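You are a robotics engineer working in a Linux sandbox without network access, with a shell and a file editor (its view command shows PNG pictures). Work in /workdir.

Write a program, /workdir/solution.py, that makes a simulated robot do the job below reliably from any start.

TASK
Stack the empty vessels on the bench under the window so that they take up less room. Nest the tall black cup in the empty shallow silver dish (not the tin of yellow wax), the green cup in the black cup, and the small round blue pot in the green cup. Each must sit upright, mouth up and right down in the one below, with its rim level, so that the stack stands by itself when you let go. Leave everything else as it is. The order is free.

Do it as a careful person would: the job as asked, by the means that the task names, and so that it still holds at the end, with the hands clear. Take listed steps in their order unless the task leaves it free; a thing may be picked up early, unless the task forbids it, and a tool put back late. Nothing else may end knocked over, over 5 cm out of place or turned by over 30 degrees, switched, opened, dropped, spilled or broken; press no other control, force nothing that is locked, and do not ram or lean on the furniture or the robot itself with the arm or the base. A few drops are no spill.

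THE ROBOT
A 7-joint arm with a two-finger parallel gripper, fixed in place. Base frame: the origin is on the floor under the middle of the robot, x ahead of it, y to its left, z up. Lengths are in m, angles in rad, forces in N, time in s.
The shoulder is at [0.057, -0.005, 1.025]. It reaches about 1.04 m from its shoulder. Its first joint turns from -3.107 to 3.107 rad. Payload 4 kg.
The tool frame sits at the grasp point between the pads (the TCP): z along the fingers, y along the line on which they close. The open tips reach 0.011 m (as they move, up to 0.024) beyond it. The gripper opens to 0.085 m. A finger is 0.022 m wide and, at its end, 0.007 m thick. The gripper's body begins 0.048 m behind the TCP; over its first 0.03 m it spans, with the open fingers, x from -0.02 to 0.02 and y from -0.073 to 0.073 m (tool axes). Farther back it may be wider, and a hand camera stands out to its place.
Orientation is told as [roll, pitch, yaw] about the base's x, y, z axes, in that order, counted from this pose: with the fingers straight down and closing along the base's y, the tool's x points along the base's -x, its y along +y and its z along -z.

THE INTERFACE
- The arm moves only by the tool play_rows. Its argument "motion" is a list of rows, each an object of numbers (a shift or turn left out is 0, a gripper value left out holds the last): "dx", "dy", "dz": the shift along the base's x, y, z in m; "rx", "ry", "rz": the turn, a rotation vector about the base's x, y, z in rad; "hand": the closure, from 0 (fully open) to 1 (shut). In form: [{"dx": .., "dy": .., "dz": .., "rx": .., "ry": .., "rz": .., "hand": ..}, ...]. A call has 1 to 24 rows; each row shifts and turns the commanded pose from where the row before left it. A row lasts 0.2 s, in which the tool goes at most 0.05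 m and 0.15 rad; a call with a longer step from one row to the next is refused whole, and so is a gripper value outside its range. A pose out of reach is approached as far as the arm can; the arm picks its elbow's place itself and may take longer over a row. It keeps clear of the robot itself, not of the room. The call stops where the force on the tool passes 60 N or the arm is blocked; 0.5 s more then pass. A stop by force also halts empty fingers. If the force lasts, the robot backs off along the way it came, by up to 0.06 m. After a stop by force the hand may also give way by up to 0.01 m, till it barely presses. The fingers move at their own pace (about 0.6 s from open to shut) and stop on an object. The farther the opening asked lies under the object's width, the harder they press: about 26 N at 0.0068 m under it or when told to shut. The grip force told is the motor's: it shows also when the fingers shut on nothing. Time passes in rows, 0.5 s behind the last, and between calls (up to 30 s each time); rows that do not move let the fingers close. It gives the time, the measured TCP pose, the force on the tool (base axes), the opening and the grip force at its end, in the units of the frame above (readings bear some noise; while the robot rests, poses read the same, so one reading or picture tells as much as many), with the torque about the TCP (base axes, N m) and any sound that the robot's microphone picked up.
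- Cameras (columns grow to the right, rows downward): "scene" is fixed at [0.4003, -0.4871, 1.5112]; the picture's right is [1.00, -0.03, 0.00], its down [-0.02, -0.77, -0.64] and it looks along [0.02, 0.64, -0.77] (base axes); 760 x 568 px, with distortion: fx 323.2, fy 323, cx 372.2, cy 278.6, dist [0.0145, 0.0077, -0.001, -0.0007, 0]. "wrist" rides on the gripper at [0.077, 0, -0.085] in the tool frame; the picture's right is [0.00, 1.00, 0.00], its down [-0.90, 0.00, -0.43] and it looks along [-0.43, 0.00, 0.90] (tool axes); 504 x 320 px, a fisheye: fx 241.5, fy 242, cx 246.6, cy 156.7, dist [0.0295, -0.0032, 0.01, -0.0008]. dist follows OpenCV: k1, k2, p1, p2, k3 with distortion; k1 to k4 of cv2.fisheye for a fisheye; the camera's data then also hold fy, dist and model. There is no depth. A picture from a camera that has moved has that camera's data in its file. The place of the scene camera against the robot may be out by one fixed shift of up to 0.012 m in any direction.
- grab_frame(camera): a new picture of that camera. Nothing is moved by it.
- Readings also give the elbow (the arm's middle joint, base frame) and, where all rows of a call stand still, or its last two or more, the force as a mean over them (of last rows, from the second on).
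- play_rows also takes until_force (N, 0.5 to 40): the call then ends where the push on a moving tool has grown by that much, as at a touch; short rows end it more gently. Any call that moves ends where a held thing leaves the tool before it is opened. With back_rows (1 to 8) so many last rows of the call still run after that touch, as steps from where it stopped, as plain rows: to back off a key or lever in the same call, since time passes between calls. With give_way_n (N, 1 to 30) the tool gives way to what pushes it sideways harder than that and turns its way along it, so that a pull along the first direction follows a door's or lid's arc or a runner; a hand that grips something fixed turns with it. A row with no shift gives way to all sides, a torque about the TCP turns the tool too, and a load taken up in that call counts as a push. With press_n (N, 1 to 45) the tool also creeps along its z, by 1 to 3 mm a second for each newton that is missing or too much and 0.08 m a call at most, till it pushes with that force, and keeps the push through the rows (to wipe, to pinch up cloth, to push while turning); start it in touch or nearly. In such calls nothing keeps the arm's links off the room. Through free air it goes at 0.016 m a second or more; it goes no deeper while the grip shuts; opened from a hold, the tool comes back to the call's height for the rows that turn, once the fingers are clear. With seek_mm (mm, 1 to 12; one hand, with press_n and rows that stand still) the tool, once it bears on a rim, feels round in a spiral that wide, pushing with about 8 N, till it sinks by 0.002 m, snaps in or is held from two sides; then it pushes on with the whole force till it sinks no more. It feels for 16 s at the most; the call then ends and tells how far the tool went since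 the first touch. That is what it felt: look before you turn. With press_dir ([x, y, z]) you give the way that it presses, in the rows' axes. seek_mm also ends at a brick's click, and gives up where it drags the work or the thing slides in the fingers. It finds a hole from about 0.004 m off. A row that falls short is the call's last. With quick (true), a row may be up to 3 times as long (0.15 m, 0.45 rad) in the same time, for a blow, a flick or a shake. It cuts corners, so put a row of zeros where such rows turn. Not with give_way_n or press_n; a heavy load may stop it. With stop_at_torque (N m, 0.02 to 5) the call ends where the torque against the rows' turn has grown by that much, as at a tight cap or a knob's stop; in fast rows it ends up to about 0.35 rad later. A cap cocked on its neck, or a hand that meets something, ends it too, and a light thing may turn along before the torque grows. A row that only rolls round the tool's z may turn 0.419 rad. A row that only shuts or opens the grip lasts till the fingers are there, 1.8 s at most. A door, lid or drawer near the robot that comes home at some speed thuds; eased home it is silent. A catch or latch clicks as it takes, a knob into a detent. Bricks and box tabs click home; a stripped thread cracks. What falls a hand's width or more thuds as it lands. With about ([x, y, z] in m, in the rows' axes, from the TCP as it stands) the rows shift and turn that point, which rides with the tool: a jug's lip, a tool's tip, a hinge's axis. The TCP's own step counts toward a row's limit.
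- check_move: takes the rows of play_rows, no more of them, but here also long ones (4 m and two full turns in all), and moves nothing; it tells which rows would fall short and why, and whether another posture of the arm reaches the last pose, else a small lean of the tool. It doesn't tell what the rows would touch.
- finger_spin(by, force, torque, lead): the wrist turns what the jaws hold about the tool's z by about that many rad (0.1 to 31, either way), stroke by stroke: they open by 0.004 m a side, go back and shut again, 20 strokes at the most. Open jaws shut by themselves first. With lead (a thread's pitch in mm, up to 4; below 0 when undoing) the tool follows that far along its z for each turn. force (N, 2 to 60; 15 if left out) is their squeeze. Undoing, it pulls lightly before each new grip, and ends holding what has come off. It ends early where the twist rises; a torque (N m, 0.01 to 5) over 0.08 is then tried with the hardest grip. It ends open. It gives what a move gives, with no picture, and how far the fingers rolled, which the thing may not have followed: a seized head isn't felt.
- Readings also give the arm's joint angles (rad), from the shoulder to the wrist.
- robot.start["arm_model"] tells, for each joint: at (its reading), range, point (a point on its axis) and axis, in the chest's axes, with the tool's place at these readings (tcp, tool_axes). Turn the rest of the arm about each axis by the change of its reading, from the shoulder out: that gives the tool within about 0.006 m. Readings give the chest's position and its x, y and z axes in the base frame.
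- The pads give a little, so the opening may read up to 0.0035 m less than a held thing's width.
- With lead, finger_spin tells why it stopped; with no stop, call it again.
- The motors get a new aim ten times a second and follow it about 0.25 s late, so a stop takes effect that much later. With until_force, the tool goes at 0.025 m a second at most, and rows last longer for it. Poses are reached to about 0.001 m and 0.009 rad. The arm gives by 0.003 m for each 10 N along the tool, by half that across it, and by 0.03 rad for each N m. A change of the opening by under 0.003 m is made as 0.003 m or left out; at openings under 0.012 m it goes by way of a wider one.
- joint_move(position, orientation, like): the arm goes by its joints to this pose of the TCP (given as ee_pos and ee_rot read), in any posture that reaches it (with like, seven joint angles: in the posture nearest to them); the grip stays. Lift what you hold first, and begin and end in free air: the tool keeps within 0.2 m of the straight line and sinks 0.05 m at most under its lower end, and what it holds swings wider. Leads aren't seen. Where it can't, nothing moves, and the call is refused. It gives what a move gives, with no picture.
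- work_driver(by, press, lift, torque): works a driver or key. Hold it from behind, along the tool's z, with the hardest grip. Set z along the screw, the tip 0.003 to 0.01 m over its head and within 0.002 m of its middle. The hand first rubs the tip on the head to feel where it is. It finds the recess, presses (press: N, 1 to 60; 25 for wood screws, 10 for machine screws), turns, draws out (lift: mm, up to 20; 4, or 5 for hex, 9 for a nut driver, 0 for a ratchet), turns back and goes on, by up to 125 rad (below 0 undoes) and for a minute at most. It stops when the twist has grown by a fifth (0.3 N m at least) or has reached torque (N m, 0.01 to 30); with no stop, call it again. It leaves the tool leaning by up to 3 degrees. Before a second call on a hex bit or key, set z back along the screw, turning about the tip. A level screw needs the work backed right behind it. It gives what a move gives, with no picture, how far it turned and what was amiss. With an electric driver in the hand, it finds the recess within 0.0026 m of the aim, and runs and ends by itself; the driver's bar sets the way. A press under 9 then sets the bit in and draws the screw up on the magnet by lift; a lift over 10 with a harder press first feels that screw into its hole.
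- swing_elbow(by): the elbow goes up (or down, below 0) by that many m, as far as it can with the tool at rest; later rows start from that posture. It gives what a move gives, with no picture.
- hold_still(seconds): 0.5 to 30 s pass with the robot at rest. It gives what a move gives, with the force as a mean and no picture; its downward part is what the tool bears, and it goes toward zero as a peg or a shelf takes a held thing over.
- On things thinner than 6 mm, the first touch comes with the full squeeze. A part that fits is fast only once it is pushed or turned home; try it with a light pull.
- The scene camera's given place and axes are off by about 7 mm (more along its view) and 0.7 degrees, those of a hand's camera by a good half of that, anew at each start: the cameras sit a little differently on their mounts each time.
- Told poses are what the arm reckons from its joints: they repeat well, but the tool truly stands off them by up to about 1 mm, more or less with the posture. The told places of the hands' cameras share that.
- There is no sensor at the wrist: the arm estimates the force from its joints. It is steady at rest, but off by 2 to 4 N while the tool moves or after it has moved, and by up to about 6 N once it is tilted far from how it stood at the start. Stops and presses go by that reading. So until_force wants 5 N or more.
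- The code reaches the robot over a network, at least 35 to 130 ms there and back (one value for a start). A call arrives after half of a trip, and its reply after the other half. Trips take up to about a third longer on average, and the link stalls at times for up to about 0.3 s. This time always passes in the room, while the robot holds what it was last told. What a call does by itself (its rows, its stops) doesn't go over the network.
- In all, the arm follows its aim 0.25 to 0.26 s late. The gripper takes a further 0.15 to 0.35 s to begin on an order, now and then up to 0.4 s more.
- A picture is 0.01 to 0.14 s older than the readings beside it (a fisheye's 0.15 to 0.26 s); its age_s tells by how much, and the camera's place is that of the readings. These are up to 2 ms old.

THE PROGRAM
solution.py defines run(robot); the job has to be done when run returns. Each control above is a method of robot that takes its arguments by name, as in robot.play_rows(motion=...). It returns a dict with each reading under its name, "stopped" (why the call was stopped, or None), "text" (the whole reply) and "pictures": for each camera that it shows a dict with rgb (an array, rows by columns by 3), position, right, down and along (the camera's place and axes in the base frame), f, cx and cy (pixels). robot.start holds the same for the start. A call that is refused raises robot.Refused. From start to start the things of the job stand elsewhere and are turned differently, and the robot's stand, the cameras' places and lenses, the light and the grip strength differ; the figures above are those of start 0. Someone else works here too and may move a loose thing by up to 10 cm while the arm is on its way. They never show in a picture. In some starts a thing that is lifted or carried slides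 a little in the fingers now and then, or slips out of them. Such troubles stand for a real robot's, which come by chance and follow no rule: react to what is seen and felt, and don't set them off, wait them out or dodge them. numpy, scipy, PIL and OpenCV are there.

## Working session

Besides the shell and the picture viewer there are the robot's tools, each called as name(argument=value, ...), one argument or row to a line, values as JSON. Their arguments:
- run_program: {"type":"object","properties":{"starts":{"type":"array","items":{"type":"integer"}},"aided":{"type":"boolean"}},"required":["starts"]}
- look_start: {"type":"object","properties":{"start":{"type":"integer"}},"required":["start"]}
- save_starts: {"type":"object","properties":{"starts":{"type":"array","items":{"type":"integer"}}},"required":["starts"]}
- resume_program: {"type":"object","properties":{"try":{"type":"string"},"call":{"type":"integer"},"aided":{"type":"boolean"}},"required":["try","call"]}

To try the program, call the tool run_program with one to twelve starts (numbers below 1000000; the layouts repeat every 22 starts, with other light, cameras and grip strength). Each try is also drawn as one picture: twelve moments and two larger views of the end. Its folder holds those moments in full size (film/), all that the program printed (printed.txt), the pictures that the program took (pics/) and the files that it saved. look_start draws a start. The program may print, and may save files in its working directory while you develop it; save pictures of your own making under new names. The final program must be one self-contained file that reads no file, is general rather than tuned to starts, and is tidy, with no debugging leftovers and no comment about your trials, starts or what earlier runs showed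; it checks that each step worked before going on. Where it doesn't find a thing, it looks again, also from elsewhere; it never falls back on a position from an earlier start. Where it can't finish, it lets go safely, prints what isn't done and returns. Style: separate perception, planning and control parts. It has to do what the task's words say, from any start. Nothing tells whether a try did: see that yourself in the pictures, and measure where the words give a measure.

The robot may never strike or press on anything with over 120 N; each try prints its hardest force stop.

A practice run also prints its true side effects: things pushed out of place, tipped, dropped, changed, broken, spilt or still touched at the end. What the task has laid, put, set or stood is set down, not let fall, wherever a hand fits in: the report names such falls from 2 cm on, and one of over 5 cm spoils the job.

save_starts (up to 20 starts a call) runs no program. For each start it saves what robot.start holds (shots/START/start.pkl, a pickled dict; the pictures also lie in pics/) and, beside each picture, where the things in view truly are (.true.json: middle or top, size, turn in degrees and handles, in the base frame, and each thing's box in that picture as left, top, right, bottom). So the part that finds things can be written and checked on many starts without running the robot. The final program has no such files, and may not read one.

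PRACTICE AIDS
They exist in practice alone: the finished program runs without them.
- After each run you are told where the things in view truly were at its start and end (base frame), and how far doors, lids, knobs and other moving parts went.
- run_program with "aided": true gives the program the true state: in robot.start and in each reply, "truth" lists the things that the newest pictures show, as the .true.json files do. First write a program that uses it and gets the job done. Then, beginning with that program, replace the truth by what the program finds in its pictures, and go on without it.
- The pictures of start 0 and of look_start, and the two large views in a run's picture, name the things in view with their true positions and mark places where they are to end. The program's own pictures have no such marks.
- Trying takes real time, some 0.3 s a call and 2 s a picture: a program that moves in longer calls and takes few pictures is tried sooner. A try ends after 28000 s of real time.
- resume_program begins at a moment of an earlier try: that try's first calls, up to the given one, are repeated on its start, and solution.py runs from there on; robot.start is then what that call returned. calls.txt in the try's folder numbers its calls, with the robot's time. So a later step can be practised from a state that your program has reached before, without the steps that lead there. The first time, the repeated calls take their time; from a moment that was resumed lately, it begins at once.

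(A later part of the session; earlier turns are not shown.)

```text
     mixing cup [0.392, 0.247, 0.959] 0 171.0 [0.904, 1.014]
   shut t 53.5 back box rel [-0.4 29.4 35.6] tilt 1 foot 0.9 gap 0.0078 37.3  []
   lift t 54.6 back box rel [-0.1 29.4 36.2] tilt 2 foot 0.916 gap 0.0078 37.9  []
   up t 56.3 back box rel [-0.1 28.8 35.7] tilt 3 foot 1.043 gap 0.0078 37.4  []
   there t 59.3 back box rel [ 0.4 28.9 36.3] tilt 3 foot 1.042 gap 0.0078 37.5  []
   over t 60.2 back box rel [-0.7 29.2 36.3] tilt 3 foot 1.034 gap 0.0078 37.9  []
   down t 64.9 back box rel [-0.6 29.5 36. ] tilt 3 foot 0.945 gap 0.0078 37.8 stopped in row 13: the force on the tool changed by as much as was ask []
   rel t 66.2 back box rel [-0.  28.2 46.9] tilt 1 foot 0.936 gap 0.0104 0.1  []
     back box [0.394, 0.249, 0.959] 1 -167.0 [0.936, 0.983]
     plaster cup [0.392, 0.247, 0.978] 1 -105.0 [0.932, 1.024]

start 11: the program ran to its end; ended at 70 s after 58 calls; force stops 0; side effects: none; picture: runs/009_start11/film.png
truly, at the start (base frame, m): mixing cup middle [0.355, 0.257, 0.955], turned -95.0 degrees; hard oil dish middle [0.487, 0.051, 0.918], turned -109.0 degrees; plaster cup middle [0.425, -0.217, 0.945], turned 83.0 degrees; back box middle [0.363, -0.424, 0.923], turned -80.0 degrees
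truly, at the end (base frame, m): mixing cup middle [0.489, 0.051, 0.959], turned -130.0 degrees; hard oil dish middle [0.489, 0.051, 0.918], turned -109.0 degrees; plaster cup middle [0.489, 0.05, 0.981], turned 116.0 degrees; back box middle [0.489, 0.051, 0.962], turned -57.0 degrees; filler mixer speed dial middle [0.67, 0.172, 0.98], turned to 0.0 degrees (shut 0.0, open 150.0); oil brush middle [0.59, -0.19, 0.908], turned -86.0 degrees; open wax tin middle [0.75, -0.129, 0.914], turned -90.0 degrees; filler mixer cord middle [0.843, 0.135, 0.932]; filler mixer plug middle [0.899, 0.1, 1.03], turned -90.0 degrees
truly, parts that move: paint shaker stop button slides from 0 (shut) to 3 (open) mm: -0 at the start, -0 to -0 on the way, -0 at the end; paint shaker timer dial turns from 0 (shut) to 120 (open) degrees: 0 at the start, 0 to 0 on the way, 0 at the end; paint shaker start button slides from 0 (shut) to 3 (open) mm: -0 at the start, -0 to -0 on the way, -0 at the end; filler mixer speed dial turns from 0 (shut) to 150 (open) degrees: 0 at the start, 0 to 0 on the way, 0 at the end; mixer paddle turns from 0 (shut) to 360 (open) degrees: 0 at the start, 0 to 0 on the way, 0 at the end
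 0.955]
   shut t 12.7 mixing cup rel [  0.9 -46.5  63.1] tilt 0 foot 0.9 gap 0.0028 20.1  []
   lift t 13.7 mixing cup rel [  0.8 -46.8  62.8] tilt 0 foot 0.92 gap 0.0028 21.0  []
   up t 14.9 mixing cup rel [  0.4 -45.8  62.9] tilt 0 foot 1.004 gap 0.0028 20.7  []
   ring t 16.3 mixing cup rel [  0.  -46.3  63. ] tilt 0 foot 1.003 gap 0.0028 20.1  []
   there t 18.6 mixing cup rel [  0.8 -46.1  63.3] tilt 0 foot 1.005 gap 0.0028 20.2  []
   over t 19.6 mixing cup rel [  0.7 -45.9  63.5] tilt 0 foot 0.948 gap 0.0028 20.3  []
   down t 22.4 mixing cup rel [  0.4 -46.3  63.5] tilt 0 foot 0.904 gap 0.0028 19.8 stopped in row 7: the force on the tool changed by as much as was aske []
   rel t 23.6 mixing cup rel [  0.4 -46.3  63.5] tilt 0 foot 0.904 gap 0.0148 0.0  []
     mixing cup [0.487, 0.052, 0.959] 0 -129.0 [0.904, 1.014]
     hard oil dish [0.487, 0.051, 0.918] 0 -109.0 [0.9, 0.936]
   shut t 32.5 plaster cup rel [  0.  -44.   60.3] tilt 0 foot 0.9 gap 0.0056 23.5  []
   lift t 33.5 plaster cup rel [  0.6 -44.   60.8] tilt 1 foot 0.918 gap 0.0056 22.9  []
   up t 35.1 plaster cup rel [  0.8 -43.3  60.6] tilt 1 foot 1.044 gap 0.0056 23.0  []
   there t 37.6 plaster cup rel [  0.2 -43.5  60.9] tilt 1 foot 1.042 gap 0.0056 23.0  []
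   over t 38.5 plaster cup rel [  1.  -42.9  60.3] tilt 1 foot 1.024 gap 0.0056 22.8  []
   down t 43.1 plaster cup rel [  0.7 -43.4  60.7] tilt 1 foot 0.935 gap 0.0056 23.4 stopped in row 13: the force on the tool changed by as much as was ask []
   rel t 44.3 plaster cup rel [  0.7 -43.3  61.6] tilt 1 foot 0.934 gap 0.0148 0.1  []
     plaster cup [0.488, 0.051, 0.981] 1 116.0 [0.934, 1.028]
     mixing cup [0.489, 0.051, 0.959] 0 -130.0 [0.904, 1.014]
   shut t 56.0 back box rel [ -0.3 -29.   34.6] tilt 1 foot 0.9 gap 0.0076 24.3  []
   lift t 56.9 back box rel [ -0.1 -27.9  35.3] tilt 3 foot 0.916 gap 0.0076 25.2  []
   up t 58.6 back box rel [ -0.  -28.   35.4] tilt 3 foot 1.042 gap 0.0076 25.1  []
   there t 62.5 back box rel [  0.3 -27.9  35.3] tilt 3 foot 1.042 gap 0.0076 25.2  []
   over t 63.3 back box rel [  0.6 -28.5  35.4] tilt 3 foot 1.038 gap 0.0076 24.8  []
   down t 67.9 back box rel [  0.4 -27.6  35.6] tilt 3 foot 0.949 gap 0.0076 24.1 stopped in row 13: the force on the tool changed by as much as was ask []
   rel t 69.2 back box rel [  0.3 -26.3  44.8] tilt 4 foot 0.939 gap 0.0104 0.1  []
     back box [0.489, 0.051, 0.962] 1 -57.0 [0.939, 0.986]
     plaster cup [0.489, 0.05, 0.981] 1 116.0 [0.934, 1.028]

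start 12: the program ran to its end; ended at 70 s after 54 calls; force stops 0; side effects: none; picture: runs/009_start12/film.png
truly, at the start (base frame, m): mixing cup middle [0.306, 0.388, 0.955], turned 80.0 degrees; hard oil dish middle [0.395, 0.225, 0.918], turned 21.0 degrees; plaster cup middle [0.547, 0.13, 0.945], turned 30.0 degrees; back box middle [0.692, 0.058, 0.923], turned 147.0 degrees
truly, at the end (base frame, m): mixing cup middle [0.396, 0.224, 0.959], turned 54.0 degrees; hard oil dish middle [0.396, 0.225, 0.918], turned 22.0 degrees; plaster cup middle [0.396, 0.224, 0.969], turned 55.0 degrees; back box middle [0.398, 0.225, 0.951], turned 159.0 degrees; oil brush middle [0.587, 0.318, 0.908], turned -41.0 degrees; wax sponge middle [0.742, 0.163, 0.916]; open wax tin middle [0.717, 0.378, 0.914], turned -45.0 degrees; filler mixer speed dial middle [0.387, 0.631, 0.98], turned to 0.0 degrees (shut 0.0, open 150.0)
truly, parts that move: filler mixer speed dial turns from 0 (shut) to 150 (open) degrees: 0 at the start, 0 to 0 on the way, 0 at the end; mixer paddle turns from 0 (shut) to 360 (open) degrees: 0 at the start, 0 to 0 on the way, 0 at the end; glass cleaner spray trigger turns from 0 (shut) to 20 (open) degrees: -0 at the start, -0 to -0 on the way, -0 at the end
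.0, 0.0, 1.0]]
   shut t 12.7 mixing cup rel [  0.6 -46.9  63.6] tilt 0 foot 0.9 gap 0.0036 35.5  []
   lift t 13.7 mixing cup rel [  0.6 -47.   63.3] tilt 0 foot 0.92 gap 0.0036 35.6  []
   up t 15.0 mixing cup rel [  1.1 -47.   63.8] tilt 0 foot 1.005 gap 0.0036 36.1  []
   ring t 16.4 mixing cup rel [  0.3 -46.1  63.5] tilt 0 foot 1.004 gap 0.0036 36.1  []
   there t 18.1 mixing cup rel [  0.6 -46.1  63.5] tilt 0 foot 1.006 gap 0.0036 35.1  []
   over t 19.2 mixing cup rel [  1.4 -45.9  62.9] tilt 0 foot 0.947 gap 0.0036 35.8  []
   down t 22.0 mixing cup rel [  1.3 -46.6  63.4] tilt 0 foot 0.904 gap 0.0036 35.9 stopped in row 7: the force on the tool changed by as much as was aske []
   rel t 23.5 mixing cup rel [  1.3 -46.6  63.4] tilt 0 foot 0.904 gap 0.0148 0.1  []
     mixing cup [0.396, 0.224, 0.959] 0 55.0 [0.904, 1.014]
     hard oil dish [0.396, 0.225, 0.918] 0 22.0 [0.9, 0.936]
   shut t 34.2 plaster cup rel [ -0.3 -43.9  60.8] tilt 0 foot 0.9 gap 0.0047 37.3  []
   lift t 35.1 plaster cup rel [ -0.4 -43.3  61.2] tilt 0 foot 0.919 gap 0.0047 37.7  []
   up t 36.8 plaster cup rel [  0.2 -44.3  61. ] tilt 1 foot 1.043 gap 0.0047 36.7  []
   there t 38.8 plaster cup rel [ -0.4 -43.7  61.1] tilt 0 foot 1.045 gap 0.0047 37.3  []
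   over t 39.6 plaster cup rel [  0.1 -43.4  61.3] tilt 0 foot 1.025 gap 0.0047 36.8  []
   down t 44.2 plaster cup rel [  0.2 -43.2  60.8] tilt 1 foot 0.937 gap 0.0047 38.1 stopped in row 13: the force on the tool changed by as much as was ask []
   rel t 45.4 plaster cup rel [  0.2 -41.8  74.6] tilt 0 foot 0.924 gap 0.0148 0.1  []
     plaster cup [0.396, 0.224, 0.969] 0 55.0 [0.924, 1.015]
     mixing cup [0.396, 0.224, 0.959] 0 55.0 [0.904, 1.014]
   shut t 55.9 back box rel [ -0.4 -29.3  35.8] tilt 1 foot 0.9 gap 0.0076 39.9  []
   lift t 56.9 back box rel [ -0.5 -29.2  36. ] tilt 3 foot 0.916 gap 0.0076 40.4  []
   up t 58.6 back box rel [ -0.4 -29.4  36.7] tilt 3 foot 1.041 gap 0.0076 39.3  []
   there t 61.7 back box rel [  0.2 -28.6  36.8] tilt 4 foot 1.043 gap 0.0072 39.7  []
   over t 62.7 back box rel [  0.2 -28.3  36.6] tilt 4 foot 1.023 gap 0.0072 39.5  []
   down t 67.3 back box rel [ -0.4 -28.2  36.4] tilt 4 foot 0.934 gap 0.0068 39.7 stopped in row 13: the force on the tool changed by as much as was ask []
   rel t 68.5 back box rel [  0.3 -26.8  42.7] tilt 5 foot 0.928 gap 0.0101 0.1  []
     back box [0.398, 0.225, 0.951] 1 159.0 [0.928, 0.974]
     plaster cup [0.396, 0.224, 0.969] 1 55.0 [0.924, 1.015]

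start 13: the program ran to its end; ended at 70 s after 54 calls; force stops 0; side effects: none; picture: runs/009_start13/film.png
truly, at the start (base frame, m): mixing cup middle [0.438, 0.232, 0.955], turned 112.0 degrees; hard oil dish middle [0.413, 0.009, 0.918], turned -22.0 degrees; plaster cup middle [0.52, -0.289, 0.945], turned 7.0 degrees; back box middle [0.525, -0.456, 0.923], turned 28.0 degrees
truly, at the end (base frame, m): mixing cup middle [0.413, 0.008, 0.959], turned 79.0 degrees; hard oil dish middle [0.414, 0.008, 0.918], turned -22.0 degrees; plaster cup middle [0.412, 0.008, 0.981], turned 43.0 degrees; back box middle [0.417, 0.007, 0.962], turned 66.0 degrees; mixer paddle middle [0.63, 0.25, 1.172], turned to 0.0 degrees (shut 0.0, open 360.0); oil brush middle [0.64, -0.19, 0.908], turned -86.0 degrees; filler mixer speed dial middle [0.72, 0.172, 0.98], turned to 0.0 degrees (shut 0.0, open 150.0)
truly, parts that move: mixer paddle turns from 0 (shut) to 360 (open) degrees: 0 at the start, 0 to 0 on the way, 0 at the end; filler mixer speed dial turns from 0 (shut) to 150 (open) degrees: 0 at the start, 0 to 0 on the way, 0 at the end; filler mixer head slides from 0 (shut) to 170 (open) mm: 0 at the start, 0 to 0 on the way, 0 at the end; glass cleaner spray trigger turns from 0 (shut) to 20 (open) degrees: -0 at the start, -0 to -0 on the way, -0 at the end
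[0.0, 0.0, 1.0]]
   shut t 11.8 mixing cup rel [  0.1 -47.4  63.6] tilt 0 foot 0.9 gap 0.0052 22.0  []
   lift t 12.8 mixing cup rel [  0.4 -46.8  63.3] tilt 0 foot 0.92 gap 0.0052 22.3  []
   up t 14.0 mixing cup rel [ -0.2 -47.   63.6] tilt 0 foot 1.004 gap 0.0052 22.0  []
   ring t 15.1 mixing cup rel [  0.1 -47.6  63.2] tilt 0 foot 1.004 gap 0.0052 21.7  []
   there t 16.8 mixing cup rel [  0.3 -46.9  63.6] tilt 0 foot 1.005 gap 0.0052 22.1  []
   over t 17.8 mixing cup rel [  0.1 -47.1  63.7] tilt 0 foot 0.948 gap 0.0052 21.9  []
   down t 20.5 mixing cup rel [  1.  -47.5  63.9] tilt 0 foot 0.904 gap 0.0052 21.3 stopped in row 7: the force on the tool changed by as much as was aske []
   rel t 22.0 mixing cup rel [  0.8 -47.4  63.9] tilt 0 foot 0.904 gap 0.0148 0.0  []
     mixing cup [0.413, 0.009, 0.959] 0 79.0 [0.904, 1.014]
     hard oil dish [0.413, 0.009, 0.918] 0 -22.0 [0.9, 0.936]
   shut t 32.3 plaster cup rel [ -0.1 -44.4  61. ] tilt 0 foot 0.9 gap 0.0047 21.7  []
   lift t 33.3 plaster cup rel [  0.3 -43.8  60.6] tilt 0 foot 0.92 gap 0.0047 21.9  []
   up t 34.9 plaster cup rel [ -0.3 -44.1  61.2] tilt 0 foot 1.044 gap 0.0047 22.3  []
   there t 37.4 plaster cup rel [ -0.  -44.4  61.2] tilt 0 foot 1.044 gap 0.0047 21.3  []
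   over t 39.0 plaster cup rel [  0.5 -43.7  60.7] tilt 1 foot 1.026 gap 0.0047 21.9  []
   down t 43.5 plaster cup rel [  0.4 -43.8  61.1] tilt 1 foot 0.936 gap 0.0047 21.8 stopped in row 13: the force on the tool changed by as much as was ask []
   rel t 44.6 plaster cup rel [  0.4 -43.7  62. ] tilt 1 foot 0.934 gap 0.0148 0.1  []
     plaster cup [0.412, 0.008, 0.981] 1 43.0 [0.934, 1.027]
     mixing cup [0.413, 0.008, 0.959] 0 79.0 [0.904, 1.014]
   shut t 55.2 back box rel [  0.9 -30.1  35.1] tilt 0 foot 0.9 gap 0.0075 23.8  []
   lift t 56.1 back box rel [  0.7 -29.   36.2] tilt 2 foot 0.918 gap 0.0075 23.7  []
   up t 57.8 back box rel [  0.2 -29.8  35.7] tilt 2 foot 1.043 gap 0.0075 24.2  []
   there t 62.0 back box rel [ -0.1 -28.6  36.8] tilt 2 foot 1.042 gap 0.0075 24.2  []
   over t 62.8 back box rel [ -0.  -28.7  36.1] tilt 2 foot 1.037 gap 0.0075 23.9  []
   down t 67.2 back box rel [ -0.2 -28.7  37.5] tilt 3 foot 0.948 gap 0.0073 23.9 stopped in row 13: the force on the tool changed by as much as was ask []
   rel t 68.5 back box rel [  0.3 -27.8  47. ] tilt 0 foot 0.94 gap 0.0099 0.0  []
     back box [0.417, 0.007, 0.962] 1 66.0 [0.939, 0.985]
     plaster cup [0.412, 0.008, 0.981] 1 43.0 [0.934, 1.027]

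start 15: the program ran to its end; ended at 70 s after 54 calls; force stops 0; side effects: none; picture: runs/009_start15/film.png
truly, at the start (base frame, m): mixing cup middle [0.432, 0.136, 0.955], turned -97.0 degrees; hard oil dish middle [0.464, 0.0, 0.918], turned -180.0 degrees; plaster cup middle [0.418, -0.196, 0.945], turned -73.0 degrees; back box middle [0.472, -0.473, 0.923], turned -25.0 degrees; mixer paddle middle [0.63, 0.2, 1.172], turned to 0.0 degrees (shut 0.0, open 360.0); filler mixer head middle [0.659, 0.2, 1.394], slid to 0.0 (shut 0.0, open 0.17); filler mixer speed dial middle [0.72, 0.122, 0.98], turned to 0.0 degrees (shut 0.0, open 150.0)
truly, at the end (base frame, m): mixing cup middle [0.464, 0.0, 0.959], turned -138.0 degrees; hard oil dish middle [0.465, 0.0, 0.918], turned -180.0 degrees; plaster cup middle [0.464, 0.0, 0.98], turned -43.0 degrees; back box middle [0.469, 0.001, 0.961], turned -24.0 degrees; mixer paddle middle [0.63, 0.2, 1.172], turned to 0.0 degrees (shut 0.0, open 360.0); filler mixer speed dial middle [0.72, 0.122, 0.98], turned to 0.0 degrees (shut 0.0, open 150.0); oil brush middle [0.64, -0.24, 0.908], turned -86.0 degrees; filler mixer head middle [0.659, 0.2, 1.394], slid to 0.0 (shut 0.0, open 0.17); open wax tin middle [0.8, -0.133, 0.914], turned -90.0 degrees
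truly, parts that move: mixer paddle turns from 0 (shut) to 360 (open) degrees: 0 at the start, 0 to 0 on the way, 0 at the end; filler mixer head slides from 0 (shut) to 170 (open) mm: 0 at the start, 0 to 0 on the way, 0 at the end; filler mixer speed dial turns from 0 (shut) to 150 (open) degrees: 0 at the start, 0 to 0 on the way, 0 at the end; glass cleaner spray trigger turns from 0 (shut) to 20 (open) degrees: -0 at the start, -0 to -0 on the way, -0 at the end
.0001, -0.0001, 1.0249]
chest axes: [[1.0, 0.0, 0.0], [0.0, 1.0, 0.0], [0.0, 0.0, 1.0]]
   shut t 10.4 mixing cup rel [-0.5 47.  63.8] tilt 0 foot 0.9 gap 0.0037 30.0  []
   lift t 11.4 mixing cup rel [-0.5 46.4 63.1] tilt 0 foot 0.92 gap 0.0037 29.9  []
   up t 12.9 mixing cup rel [-0.6 46.6 63.9] tilt 0 foot 1.005 gap 0.0037 29.9  []
   ring t 13.9 mixing cup rel [-0.3 46.7 63.5] tilt 0 foot 1.005 gap 0.0037 29.8  []
   there t 15.6 mixing cup rel [-1.3 46.1 63.2] tilt 0 foot 1.004 gap 0.0037 29.6  []
   over t 16.6 mixing cup rel [-1.5 46.2 63.9] tilt 0 foot 0.949 gap 0.0037 29.7  []
   down t 19.6 mixing cup rel [-1.2 46.4 63.7] tilt 0 foot 0.904 gap 0.0033 29.7 stopped in row 7: the force on the tool changed by as much as was aske []
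   rel t 21.3 mixing cup rel [-1.2 46.3 63.7] tilt 0 foot 0.904 gap 0.0148 0.0  []
     mixing cup [0.464, 0.0, 0.959] 0 -138.0 [0.904, 1.014]
     hard oil dish [0.465, 0.0, 0.918] 0 -180.0 [0.9, 0.936]
   shut t 31.3 plaster cup rel [ 0.6 43.9 60.3] tilt 0 foot 0.9 gap 0.0044 30.6  []
   lift t 32.3 plaster cup rel [ 0.3 44.1 60.5] tilt 1 foot 0.919 gap 0.0044 31.4  []
   up t 34.0 plaster cup rel [ 0.1 43.4 59.7] tilt 1 foot 1.045 gap 0.0044 30.8  []
   there t 35.8 plaster cup rel [-0.3 44.  60.3] tilt 1 foot 1.043 gap 0.0044 31.4  []
   over t 36.7 plaster cup rel [-0.3 43.3 60.4] tilt 1 foot 1.025 gap 0.0044 31.1  []
   down t 41.4 plaster cup rel [-0.2 43.9 60.5] tilt 1 foot 0.937 gap 0.0044 31.1 stopped in row 13: the force on the tool changed by as much as was ask []
   rel t 42.6 plaster cup rel [-0.2 43.6 63.4] tilt 1 foot 0.933 gap 0.0148 0.1  []
     plaster cup [0.464, 0.0, 0.98] 1 -43.0 [0.933, 1.026]
     mixing cup [0.464, 0.0, 0.959] 0 -138.0 [0.904, 1.014]
   shut t 55.5 back box rel [-0.1 29.1 35.1] tilt 1 foot 0.9 gap 0.0078 34.2  []
   lift t 56.5 back box rel [-0.2 28.6 36.1] tilt 3 foot 0.917 gap 0.0078 34.3  []
   up t 58.2 back box rel [-0.1 28.2 36. ] tilt 3 foot 1.041 gap 0.0078 33.8  []
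   there t 62.3 back box rel [-0.4 28.2 35.3] tilt 3 foot 1.042 gap 0.007 33.9  []
   over t 63.2 back box rel [ 0.4 28.7 34.8] tilt 3 foot 1.035 gap 0.007 34.0  []
   down t 67.8 back box rel [ 0.7 28.8 35.7] tilt 3 foot 0.948 gap 0.007 33.8 stopped in row 12: the force on the tool changed by as much as was ask []
   rel t 69.1 back box rel [-0.  27.5 47.9] tilt 0 foot 0.938 gap 0.0104 0.1  []
     back box [0.469, 0.001, 0.961] 1 -24.0 [0.938, 0.984]
     plaster cup [0.464, 0.0, 0.98] 1 -43.0 [0.934, 1.026]

start 18: the program ran to its end; ended at 94 s after 78 calls; force stops 0; side effects: none; picture: runs/009_start18/film.png
truly, at the start (base frame, m): mixing cup middle [0.458, 0.201, 0.955], turned -83.0 degrees; hard oil dish middle [0.526, 0.036, 0.918], turned 63.0 degrees; plaster cup middle [0.55, -0.199, 0.945], turned 50.0 degrees; back box middle [0.555, -0.348, 0.923], turned 81.0 degrees
truly, at the end (base frame, m): mixing cup middle [0.527, 0.037, 0.959], turned -105.0 degrees; hard oil dish middle [0.526, 0.036, 0.918], turned 63.0 degrees; plaster cup middle [0.527, 0.037, 0.969], turned 75.0 degrees; back box middle [0.533, 0.036, 0.951], turned 112.0 degrees; mixer paddle middle [0.68, 0.25, 1.172], turned to 0.0 degrees (shut 0.0, open 360.0); filler mixer speed dial middle [0.77, 0.172, 0.98], turned to 0.0 degrees (shut 0.0, open 150.0); oil brush middle [0.69, -0.19, 0.908], turned -86.0 degrees; filler mixer head middle [0.709, 0.25, 1.394], slid to 0.0 (shut 0.0, open 0.17); open wax tin middle [0.85, -0.167, 0.914], turned -90.0 degrees
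truly, parts that move: mixer paddle turns from 0 (shut) to 360 (open) degrees: 0 at the start, 0 to 0 on the way, 0 at the end; filler mixer speed dial turns from 0 (shut) to 150 (open) degrees: 0 at the start, 0 to 0 on the way, 0 at the end; filler mixer head slides from 0 (shut) to 170 (open) mm: 0 at the start, 0 to 0 on the way, 0 at the end
 0.9 gap 0.0 29.1 stopped in row 4: the held thing left the tool; the commanded pose is  []
clock: 48.6
ee_pos: [0.5078, -0.16, 1.1105]
ee_rot: [-0.103, 0.002, 0.799]
wrist_force: [0.6, 0.7, -0.9]
torque: [-0.08, 0.08, -0.08]
finger_gap: 0.0
grasp_force: 29.1
joint angles: [-0.159, 0.319, 0.232, 1.274, -0.031, 1.461, -1.963]
elbow: [0.191, -0.027, 1.4239]
joints allow a turn about the tool's z of: [1.222, -5.76]
chest position: [-0.0, 0.0, 1.0247]
chest axes: [[1.0, 0.0, 0.0], [0.0, 1.0, 0.0], [0.0, 0.0, 1.0]]
stopped in row 4: the held thing left the tool; the commanded pose is now the measured one
LOST plaster cup {'name': 'plaster cup', 'centre': [0.532, -0.179, 0.945], 'size': [0.104, 0.101, 0.09], 'yaw': 51.0, 'tilt': 0, 'foot_top_z': [0.9, 0.991]}
{'name': 'plaster cup', 'centre': [0.532, -0.179, 0.945], 'size': [0.104, 0.101, 0.09], 'yaw': 51.0, 'tilt': 0, 'foot_top_z': [0.9, 0.99]}
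   shut t 57.8 plaster cup rel [  0.4 -44.1  60.3] tilt 0 foot 0.9 gap 0.0044 32.9  []
   lift t 58.7 plaster cup rel [  0.2 -43.9  60.4] tilt 0 foot 0.92 gap 0.0044 32.4  []
   up t 60.4 plaster cup rel [  0.3 -43.8  59.9] tilt 0 foot 1.044 gap 0.0044 32.5  []
   there t 62.6 plaster cup rel [  1.2 -43.6  59.6] tilt 0 foot 1.044 gap 0.0044 32.7  []
   over t 63.4 plaster cup rel [  0.1 -44.5  59.6] tilt 0 foot 1.026 gap 0.0044 33.4  []
   down t 68.1 plaster cup rel [  0.4 -44.3  60.5] tilt 1 foot 0.937 gap 0.0036 31.5 stopped in row 13: the force on the tool changed by as much as was ask []
   rel t 69.6 plaster cup rel [  0.7 -41.9  74.3] tilt 0 foot 0.924 gap 0.0147 0.1  []
     plaster cup [0.527, 0.037, 0.969] 0 76.0 [0.924, 1.015]
     mixing cup [0.527, 0.037, 0.959] 0 -104.0 [0.904, 1.014]
   shut t 79.6 back box rel [  0.3 -28.8  35.6] tilt 1 foot 0.9 gap 0.0076 36.0  []
   lift t 81.3 back box rel [  0.3 -28.8  35.9] tilt 3 foot 0.915 gap 0.0076 35.9  []
   up t 83.0 back box rel [ -0.  -28.5  36.1] tilt 3 foot 1.043 gap 0.0071 35.6  []
   there t 86.2 back box rel [  0.1 -29.   36. ] tilt 3 foot 1.041 gap 0.0071 36.1  []
   over t 87.1 back box rel [  0.5 -28.6  36.3] tilt 3 foot 1.025 gap 0.0071 35.9  []
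   down t 91.8 back box rel [  0.2 -29.1  35.8] tilt 4 foot 0.935 gap 0.0071 36.0 stopped in row 13: the force on the tool changed by as much as was ask []
   rel t 93.1 back box rel [  0.2 -29.   46.4] tilt 0 foot 0.928 gap 0.0101 0.0  []
     back box [0.533, 0.036, 0.951] 0 112.0 [0.928, 0.973]
     plaster cup [0.527, 0.037, 0.969] 0 75.0 [0.924, 1.015]

start 19: the program ran to its end; ended at 63 s after 54 calls; force stops 0; side effects: none; picture: runs/009_start19/film.png
truly, at the start (base frame, m): mixing cup middle [0.349, 0.297, 0.955], turned -139.0 degrees; hard oil dish middle [0.493, 0.044, 0.918], turned -41.0 degrees; plaster cup middle [0.455, -0.161, 0.945], turned 111.0 degrees; back box middle [0.342, -0.294, 0.923], turned 162.0 degrees; mixer paddle middle [0.58, 0.25, 1.172], turned to 0.0 degrees (shut 0.0, open 360.0); filler mixer head middle [0.609, 0.25, 1.394], slid to 0.0 (shut 0.0, open 0.17); filler mixer speed dial middle [0.67, 0.172, 0.98], turned to 0.0 degrees (shut 0.0, open 150.0)
truly, at the end (base frame, m): mixing cup middle [0.493, 0.043, 0.959], turned 180.0 degrees; hard oil dish middle [0.493, 0.044, 0.918], turned -41.0 degrees; plaster cup middle [0.492, 0.043, 0.98], turned 138.0 degrees; back box middle [0.496, 0.043, 0.962], turned -120.0 degrees; mixer paddle middle [0.58, 0.25, 1.172], turned to 0.0 degrees (shut 0.0, open 360.0); filler mixer speed dial middle [0.67, 0.172, 0.98], turned to 0.0 degrees (shut 0.0, open 150.0); oil brush middle [0.59, -0.19, 0.908], turned -86.0 degrees; open wax tin middle [0.75, -0.135, 0.914], turned -90.0 degrees; filler mixer head middle [0.609, 0.25, 1.394], slid to 0.0 (shut 0.0, open 0.17); filler mixer cord middle [0.843, 0.135, 0.932]; filler mixer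 plug middle [0.899, 0.1, 1.03], turned -90.0 degrees
truly, parts that move: mixer paddle turns from 0 (shut) to 360 (open) degrees: 0 at the start, 0 to 0 on the way, 0 at the end; filler mixer head slides from 0 (shut) to 170 (open) mm: 0 at the start, 0 to 0 on the way, 0 at the end; filler mixer speed dial turns from 0 (shut) to 150 (open) degrees: 0 at the start, 0 to 0 on the way, 0 at the end; paint shaker stop button slides from 0 (shut) to 3 (open) mm: -0 at the start, -0 to -0 on the way, -0 at the end; glass cleaner spray trigger turns from 0 (shut) to 20 (open) degrees: -0 at the start, -0 to -0 on the way, -0 at the end
[-0.0002, 0.0002, 1.0248]
chest axes: [[1.0, 0.0, 0.0], [0.0, 1.0, 0.0], [0.0, 0.0, 1.0]]
   shut t 9.2 mixing cup rel [ 0.  47.5 62.6] tilt 0 foot 0.9 gap 0.005 37.7  []
   lift t 10.2 mixing cup rel [ 0.6 46.8 62.7] tilt 1 foot 0.919 gap 0.005 37.9  []
   up t 11.4 mixing cup rel [ 0.4 46.6 62.3] tilt 1 foot 1.004 gap 0.005 37.2  []
   ring t 12.3 mixing cup rel [ 0.6 46.7 62.6] tilt 1 foot 1.003 gap 0.005 37.5  []
   there t 14.7 mixing cup rel [ 0.6 47.2 62.7] tilt 1 foot 1.004 gap 0.005 37.7  []
   over t 15.7 mixing cup rel [ 0.3 46.4 62.5] tilt 1 foot 0.947 gap 0.005 37.3  []
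   down t 18.3 mixing cup rel [ 0.9 47.5 62.1] tilt 0 foot 0.904 gap 0.005 36.9 stopped in row 7: the force on the tool changed by as much as was aske []
   rel t 19.5 mixing cup rel [ 0.3 46.1 63. ] tilt 0 foot 0.904 gap 0.0148 0.0  []
     mixing cup [0.492, 0.043, 0.959] 0 -180.0 [0.904, 1.014]
     hard oil dish [0.493, 0.044, 0.918] 0 -41.0 [0.9, 0.936]
   shut t 27.5 plaster cup rel [ 0.2 44.6 61.2] tilt 0 foot 0.9 gap 0.004 36.0  []
   lift t 28.5 plaster cup rel [ 0.2 44.3 60.8] tilt 0 foot 0.92 gap 0.004 36.0  []
   up t 30.2 plaster cup rel [-0.6 43.6 61.9] tilt 1 foot 1.044 gap 0.004 36.3  []
   there t 32.3 plaster cup rel [-0.4 43.2 61.6] tilt 1 foot 1.043 gap 0.004 35.5  []
   over t 33.1 plaster cup rel [-0.7 43.6 61.3] tilt 1 foot 1.025 gap 0.004 36.2  []
   down t 37.6 plaster cup rel [-0.6 44.  61.1] tilt 1 foot 0.935 gap 0.004 36.1 stopped in row 13: the force on the tool changed by as much as was ask []
   rel t 38.8 plaster cup rel [ 0.1 44.6 63. ] tilt 1 foot 0.934 gap 0.0148 0.0  []
     plaster cup [0.492, 0.043, 0.98] 1 138.0 [0.934, 1.027]
     mixing cup [0.493, 0.043, 0.959] 0 180.0 [0.904, 1.014]
   shut t 49.2 back box rel [ 0.2 29.1 35.9] tilt 1 foot 0.9 gap 0.0076 40.1  []
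   lift t 50.1 back box rel [ 0.3 28.4 36.5] tilt 3 foot 0.916 gap 0.0076 39.9  []
   up t 52.5 back box rel [ 0.2 28.8 36.3] tilt 3 foot 1.042 gap 0.0076 39.4  []
   there t 55.4 back box rel [ 0.6 28.3 36.5] tilt 3 foot 1.041 gap 0.0072 39.5  []
   over t 56.2 back box rel [ 0.5 29.  36.3] tilt 3 foot 1.037 gap 0.0072 39.5  []
   down t 60.6 back box rel [-0.3 29.1 36.8] tilt 3 foot 0.948 gap 0.0072 39.4 stopped in row 13: the force on the tool changed by as much as was ask []
   rel t 61.9 back box rel [-0.5 25.8 48.1] tilt 1 foot 0.939 gap 0.0101 0.1  []
     back box [0.496, 0.043, 0.962] 1 -120.0 [0.938, 0.985]
     plaster cup [0.492, 0.043, 0.98] 1 138.0 [0.934, 1.026]

start 20: the program ran to its end; ended at 83 s after 67 calls; force stops 0; side effects: none; picture: runs/009_start20/film.png
truly, at the start (base frame, m): mixing cup middle [0.107, 0.576, 0.955], turned -70.0 degrees; hard oil dish middle [0.269, 0.392, 0.918], turned -90.0 degrees; plaster cup middle [0.458, 0.332, 0.945], turned -113.0 degrees; back box middle [0.6, 0.141, 0.923], turned 172.0 degrees
truly, at the end (base frame, m): mixing cup middle [0.267, 0.395, 0.959], turned -108.0 degrees; hard oil dish middle [0.27, 0.395, 0.918], turned -90.0 degrees; plaster cup middle [0.267, 0.395, 0.969], turned -82.0 degrees; back box middle [0.269, 0.401, 0.951], turned -129.0 degrees; mixer paddle middle [0.269, 0.693, 1.172], turned to 0.0 degrees (shut 0.0, open 360.0); filler mixer speed dial middle [0.387, 0.701, 0.98], turned to 0.0 degrees (shut 0.0, open 150.0); oil brush middle [0.587, 0.389, 0.908], turned -41.0 degrees
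truly, parts that move: mixer paddle turns from 0 (shut) to 360 (open) degrees: 0 at the start, 0 to 0 on the way, 0 at the end; filler mixer head slides from 0 (shut) to 170 (open) mm: 0 at the start, 0 to 0 on the way, 0 at the end; paint shaker stop button slides from 0 (shut) to 3 (open) mm: -0 at the start, -0 to -0 on the way, -0 at the end; filler mixer speed dial turns from 0 (shut) to 150 (open) degrees: 0 at the start, 0 to 0 on the way, 0 at the end; glass cleaner spray trigger turns from 0 (shut) to 20 (open) degrees: -0 at the start, -0 to -0 on the way, -0 at the end
0.11, 0.107, 0.11], 'yaw': -67.0, 'tilt': 0, 'foot_top_z': [0.9, 1.01]}
   shut t 26.4 mixing cup rel [ 0.7 47.4 62.3] tilt 0 foot 0.9 gap 0.0052 37.8  []
   lift t 27.4 mixing cup rel [ 1.  47.2 62.9] tilt 0 foot 0.919 gap 0.0052 37.6  []
   up t 28.7 mixing cup rel [ 0.8 47.2 63.3] tilt 1 foot 1.006 gap 0.0052 38.1  []
   ring t 30.5 mixing cup rel [ 0.9 47.2 63.3] tilt 1 foot 1.003 gap 0.0052 38.4  []
   there t 32.3 mixing cup rel [ 0.6 47.4 63.4] tilt 1 foot 1.004 gap 0.0052 38.0  []
   over t 33.4 mixing cup rel [ 0.3 47.5 62.7] tilt 1 foot 0.947 gap 0.0052 38.4  []
   down t 36.3 mixing cup rel [ 0.9 47.5 62.6] tilt 1 foot 0.904 gap 0.0052 38.3 stopped in row 7: the force on the tool changed by as much as was aske []
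   rel t 37.5 mixing cup rel [ 0.6 46.5 63.5] tilt 0 foot 0.904 gap 0.0148 0.0  []
     mixing cup [0.269, 0.391, 0.959] 0 -105.0 [0.904, 1.014]
     hard oil dish [0.269, 0.393, 0.918] 0 -90.0 [0.9, 0.936]
   shut t 47.5 plaster cup rel [ 1.3 45.1 61. ] tilt 0 foot 0.9 gap 0.0049 37.4  []
   lift t 48.5 plaster cup rel [ 1.9 44.6 60.8] tilt 0 foot 0.919 gap 0.0049 36.7  []
   up t 50.2 plaster cup rel [ 1.3 43.9 60.4] tilt 1 foot 1.044 gap 0.0049 37.5  []
   there t 52.0 plaster cup rel [ 0.8 44.3 60.9] tilt 1 foot 1.043 gap 0.0032 35.1  []
   over t 52.9 plaster cup rel [ 1.9 43.4 67.4] tilt 2 foot 1.018 gap 0.0029 34.9  []
   down t 57.5 plaster cup rel [ 1.5 43.8 67.5] tilt 1 foot 0.929 gap 0.0029 35.1 stopped in row 13: the force on the tool changed by as much as was ask []
   rel t 58.7 plaster cup rel [ 2.8 45.9 74.7] tilt 0 foot 0.924 gap 0.0148 0.0  []
     plaster cup [0.267, 0.395, 0.969] 0 -82.0 [0.924, 1.015]
     mixing cup [0.267, 0.395, 0.959] 0 -108.0 [0.904, 1.014]
   shut t 68.3 back box rel [ 1.9 29.8 35. ] tilt 1 foot 0.9 gap 0.0076 40.0  []
   lift t 69.2 back box rel [ 1.8 29.1 35.4] tilt 3 foot 0.916 gap 0.0076 39.6  []
   up t 71.0 back box rel [ 1.6 28.9 35.7] tilt 3 foot 1.042 gap 0.0072 39.5  []
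   there t 74.3 back box rel [ 0.6 29.  36. ] tilt 3 foot 1.042 gap 0.0072 39.4  []
   over t 75.2 back box rel [ 0.8 29.3 35.9] tilt 3 foot 1.024 gap 0.0072 39.7  []
   down t 79.8 back box rel [ 1.5 29.1 35.9] tilt 3 foot 0.935 gap 0.0068 39.3 stopped in row 13: the force on the tool changed by as much as was ask []
   rel t 81.2 back box rel [ 0.5 29.2 46.4] tilt 1 foot 0.928 gap 0.0101 0.0  []
     back box [0.269, 0.401, 0.951] 1 -129.0 [0.928, 0.974]
     plaster cup [0.267, 0.395, 0.969] 1 -82.0 [0.924, 1.015]

start 35: the program ran to its end; ended at 68 s after 54 calls; force stops 0; side effects: none; picture: runs/009_start35/film.png
truly, at the start (base frame, m): mixing cup middle [0.438, 0.232, 0.955], turned 112.0 degrees; hard oil dish middle [0.413, 0.009, 0.918], turned -22.0 degrees; plaster cup middle [0.52, -0.289, 0.945], turned 7.0 degrees; back box middle [0.525, -0.456, 0.923], turned 28.0 degrees; mixer paddle middle [0.63, 0.25, 1.172], turned to 0.0 degrees (shut 0.0, open 360.0); filler mixer head middle [0.659, 0.25, 1.394], slid to 0.0 (shut 0.0, open 0.17); oil brush middle [0.64, -0.19, 0.908], turned -86.0 degrees; filler mixer speed dial middle [0.72, 0.172, 0.98], turned to 0.0 degrees (shut 0.0, open 150.0)
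truly, at the end (base frame, m): mixing cup middle [0.414, 0.009, 0.959], turned 69.0 degrees; hard oil dish middle [0.415, 0.009, 0.918], turned -22.0 degrees; plaster cup middle [0.414, 0.009, 0.969], turned 43.0 degrees; back box middle [0.417, 0.011, 0.951], turned 64.0 degrees; mixer paddle middle [0.63, 0.25, 1.172], turned to 0.0 degrees (shut 0.0, open 360.0); oil brush middle [0.64, -0.19, 0.908], turned -86.0 degrees; filler mixer speed dial middle [0.72, 0.172, 0.98], turned to 0.0 degrees (shut 0.0, open 150.0)
truly, parts that move: mixer paddle turns from 0 (shut) to 360 (open) degrees: 0 at the start, 0 to 0 on the way, 0 at the end; filler mixer head slides from 0 (shut) to 170 (open) mm: 0 at the start, 0 to 0 on the way, 0 at the end; filler mixer speed dial turns from 0 (shut) to 150 (open) degrees: 0 at the start, 0 to 0 on the way, 0 at the end; glass cleaner spray trigger turns from 0 (shut) to 20 (open) degrees: -0 at the start, -0 to -0 on the way, -0 at the end
 -0.0001, 1.0248]
chest axes: [[1.0, 0.0, 0.0], [0.0, 1.0, 0.0], [0.0, 0.0, 1.0]]
   shut t 10.3 mixing cup rel [-0.7 46.5 63.2] tilt 0 foot 0.9 gap 0.0053 22.9  []
   lift t 11.3 mixing cup rel [-0.6 47.1 63.8] tilt 0 foot 0.92 gap 0.0053 22.8  []
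   up t 12.8 mixing cup rel [-0.6 46.7 64.4] tilt 0 foot 1.003 gap 0.0048 22.3  []
   ring t 14.2 mixing cup rel [-0.1 46.4 64.9] tilt 0 foot 1.002 gap 0.0048 23.0  []
   there t 16.3 mixing cup rel [-0.3 46.1 64.3] tilt 1 foot 1.003 gap 0.0048 22.8  []
   over t 17.4 mixing cup rel [-0.8 46.  64.1] tilt 1 foot 0.946 gap 0.0048 23.3  []
   down t 20.1 mixing cup rel [-0.8 46.8 64. ] tilt 0 foot 0.904 gap 0.0044 22.0 stopped in row 7: the force on the tool changed by as much as was aske []
   rel t 21.6 mixing cup rel [-1.2 45.8 64.4] tilt 0 foot 0.904 gap 0.0147 0.0  []
     mixing cup [0.414, 0.009, 0.959] 0 69.0 [0.904, 1.014]
     hard oil dish [0.415, 0.009, 0.918] 0 -22.0 [0.9, 0.936]
   shut t 30.5 plaster cup rel [-0.4 43.3 60.6] tilt 0 foot 0.9 gap 0.0053 23.0  []
   lift t 31.5 plaster cup rel [-0.8 43.3 60.7] tilt 1 foot 0.918 gap 0.0053 23.2  []
   up t 33.2 plaster cup rel [-0.3 43.1 60.9] tilt 1 foot 1.044 gap 0.0053 23.3  []
   there t 35.9 plaster cup rel [-0.1 43.5 61.8] tilt 1 foot 1.042 gap 0.0053 22.5  []
   over t 36.8 plaster cup rel [-0.1 43.9 62.3] tilt 1 foot 1.023 gap 0.0053 22.9  []
   down t 41.4 plaster cup rel [ 0.4 43.3 62.1] tilt 1 foot 0.935 gap 0.0053 22.9 stopped in row 13: the force on the tool changed by as much as was ask []
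   rel t 42.5 plaster cup rel [ 0.4 42.2 73.9] tilt 0 foot 0.924 gap 0.0147 0.0  []
     plaster cup [0.414, 0.009, 0.969] 0 43.0 [0.924, 1.015]
     mixing cup [0.414, 0.009, 0.959] 0 69.0 [0.904, 1.014]
   shut t 53.0 back box rel [-0.6 28.8 34.8] tilt 1 foot 0.9 gap 0.0076 24.8  []
   lift t 54.0 back box rel [-0.2 28.2 35.8] tilt 2 foot 0.918 gap 0.0076 24.8  []
   up t 55.8 back box rel [-0.5 28.8 35.4] tilt 3 foot 1.042 gap 0.0076 24.4  []
   there t 60.0 back box rel [-0.3 28.9 36.5] tilt 3 foot 1.04 gap 0.0076 24.6  []
   over t 60.8 back box rel [-0.2 28.1 36.4] tilt 3 foot 1.024 gap 0.0076 24.8  []
   down t 65.4 back box rel [-0.1 28.4 36.5] tilt 3 foot 0.936 gap 0.0071 24.3 stopped in row 13: the force on the tool changed by as much as was ask []
   rel t 67.0 back box rel [-0.7 27.4 47.1] tilt 1 foot 0.928 gap 0.0105 0.1  []
     back box [0.417, 0.011, 0.951] 0 64.0 [0.928, 0.973]
     plaster cup [0.414, 0.009, 0.969] 0 43.0 [0.924, 1.015]

start 37: the program ran to its end; ended at 66 s after 58 calls; force stops 0; side effects: none; picture: runs/009_start37/film.png
truly, at the start (base frame, m): mixing cup middle [0.432, 0.136, 0.955], turned -97.0 degrees; hard oil dish middle [0.464, 0.0, 0.918], turned -180.0 degrees; plaster cup middle [0.418, -0.196, 0.945], turned -73.0 degrees; back box middle [0.472, -0.473, 0.923], turned -25.0 degrees; mixer paddle middle [0.63, 0.2, 1.172], turned to 0.0 degrees (shut 0.0, open 360.0); filler mixer head middle [0.659, 0.2, 1.394], slid to 0.0 (shut 0.0, open 0.17); filler mixer speed dial middle [0.72, 0.122, 0.98], turned to 0.0 degrees (shut 0.0, open 150.0)
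truly, at the end (base frame, m): mixing cup middle [0.464, 0.0, 0.959], turned -119.0 degrees; hard oil dish middle [0.465, 0.001, 0.918], turned 180.0 degrees; plaster cup middle [0.464, -0.001, 0.98], turned -51.0 degrees; back box middle [0.465, 0.0, 0.962], turned 50.0 degrees; mixer paddle middle [0.63, 0.2, 1.172], turned to 0.0 degrees (shut 0.0, open 360.0); filler mixer speed dial middle [0.72, 0.122, 0.98], turned to 0.0 degrees (shut 0.0, open 150.0); oil brush middle [0.64, -0.24, 0.908], turned -86.0 degrees; filler mixer head middle [0.659, 0.2, 1.394], slid to 0.0 (shut 0.0, open 0.17); open wax tin middle [0.8, -0.133, 0.914], turned -90.0 degrees
truly, parts that move: mixer paddle turns from 0 (shut) to 360 (open) degrees: 0 at the start, 0 to 0 on the way, 0 at the end; filler mixer head slides from 0 (shut) to 170 (open) mm: 0 at the start, 0 to 0 on the way, 0 at the end; filler mixer speed dial turns from 0 (shut) to 150 (open) degrees: 0 at the start, 0 to 0 on the way, 0 at the end; glass cleaner spray trigger turns from 0 (shut) to 20 (open) degrees: -0 at the start, -0 to -0 on the way, -0 at the end
0.428, 0.153, 0.956]
MOVED mixing cup [0.428 0.153 0.956] [0.42, 0.187, 0.955]
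   shut t 11.6 mixing cup rel [ 0.6 47.5 63.1] tilt 0 foot 0.9 gap 0.0045 39.2  []
   lift t 12.5 mixing cup rel [ 0.6 46.7 63.1] tilt 0 foot 0.92 gap 0.0045 38.4  []
   up t 13.7 mixing cup rel [ 0.8 46.9 63.3] tilt 0 foot 1.005 gap 0.0045 39.4  []
   ring t 14.7 mixing cup rel [ 1.  46.7 62.8] tilt 0 foot 1.004 gap 0.0045 38.7  []
   there t 16.6 mixing cup rel [ 0.9 46.6 62.6] tilt 0 foot 1.004 gap 0.0045 38.9  []
   over t 17.8 mixing cup rel [ 0.9 47.  63. ] tilt 1 foot 0.947 gap 0.0045 39.4  []
   down t 20.5 mixing cup rel [ 1.  47.  63.3] tilt 0 foot 0.904 gap 0.0045 38.2 stopped in row 7: the force on the tool changed by as much as was aske []
   rel t 21.6 mixing cup rel [ 1.6 47.1 63.4] tilt 0 foot 0.904 gap 0.0148 0.1  []
     mixing cup [0.464, 0.001, 0.959] 0 -118.0 [0.904, 1.014]
     hard oil dish [0.465, 0.001, 0.918] 0 180.0 [0.9, 0.936]
   shut t 29.9 plaster cup rel [-0.5 44.3 61. ] tilt 0 foot 0.9 gap 0.0053 39.8  []
   lift t 30.8 plaster cup rel [-0.5 44.5 60.5] tilt 0 foot 0.919 gap 0.0053 39.6  []
   up t 32.6 plaster cup rel [ 0.1 43.5 60.9] tilt 0 foot 1.045 gap 0.0053 39.9  []
   there t 34.5 plaster cup rel [ 0.2 43.7 61.3] tilt 1 foot 1.043 gap 0.0053 39.9  []
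   over t 35.4 plaster cup rel [ 0.1 43.9 61.1] tilt 1 foot 1.025 gap 0.0053 39.6  []
   down t 39.9 plaster cup rel [-0.2 44.2 61. ] tilt 1 foot 0.936 gap 0.0053 40.1 stopped in row 13: the force on the tool changed by as much as was ask []
   rel t 41.4 plaster cup rel [ 0.1 43.3 61.9] tilt 1 foot 0.934 gap 0.0148 0.1  []
     plaster cup [0.463, 0.0, 0.981] 1 -51.0 [0.934, 1.027]
     mixing cup [0.464, 0.001, 0.959] 0 -118.0 [0.904, 1.014]
   shut t 52.1 back box rel [-0.3 29.3 35.1] tilt 1 foot 0.9 gap 0.0076 41.3  []
   lift t 53.1 back box rel [-0.1 28.7 35.6] tilt 3 foot 0.916 gap 0.0076 42.1  []
   up t 54.7 back box rel [-0.1 28.8 35.7] tilt 3 foot 1.043 gap 0.0076 41.5  []
   there t 58.3 back box rel [-0.4 28.6 35.3] tilt 3 foot 1.042 gap 0.0076 41.3  []
   over t 59.1 back box rel [ 0.1 28.8 35.5] tilt 3 foot 1.036 gap 0.0076 41.3  []
   down t 63.6 back box rel [ 0.6 28.7 36.1] tilt 3 foot 0.948 gap 0.0073 41.9 stopped in row 12: the force on the tool changed by as much as was ask []
   rel t 64.8 back box rel [-0.2 27.5 44.4] tilt 4 foot 0.939 gap 0.0101 0.1  []
     back box [0.465, 0.0, 0.962] 1 50.0 [0.938, 0.985]
     plaster cup [0.464, -0.001, 0.98] 1 -51.0 [0.934, 1.027]
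```

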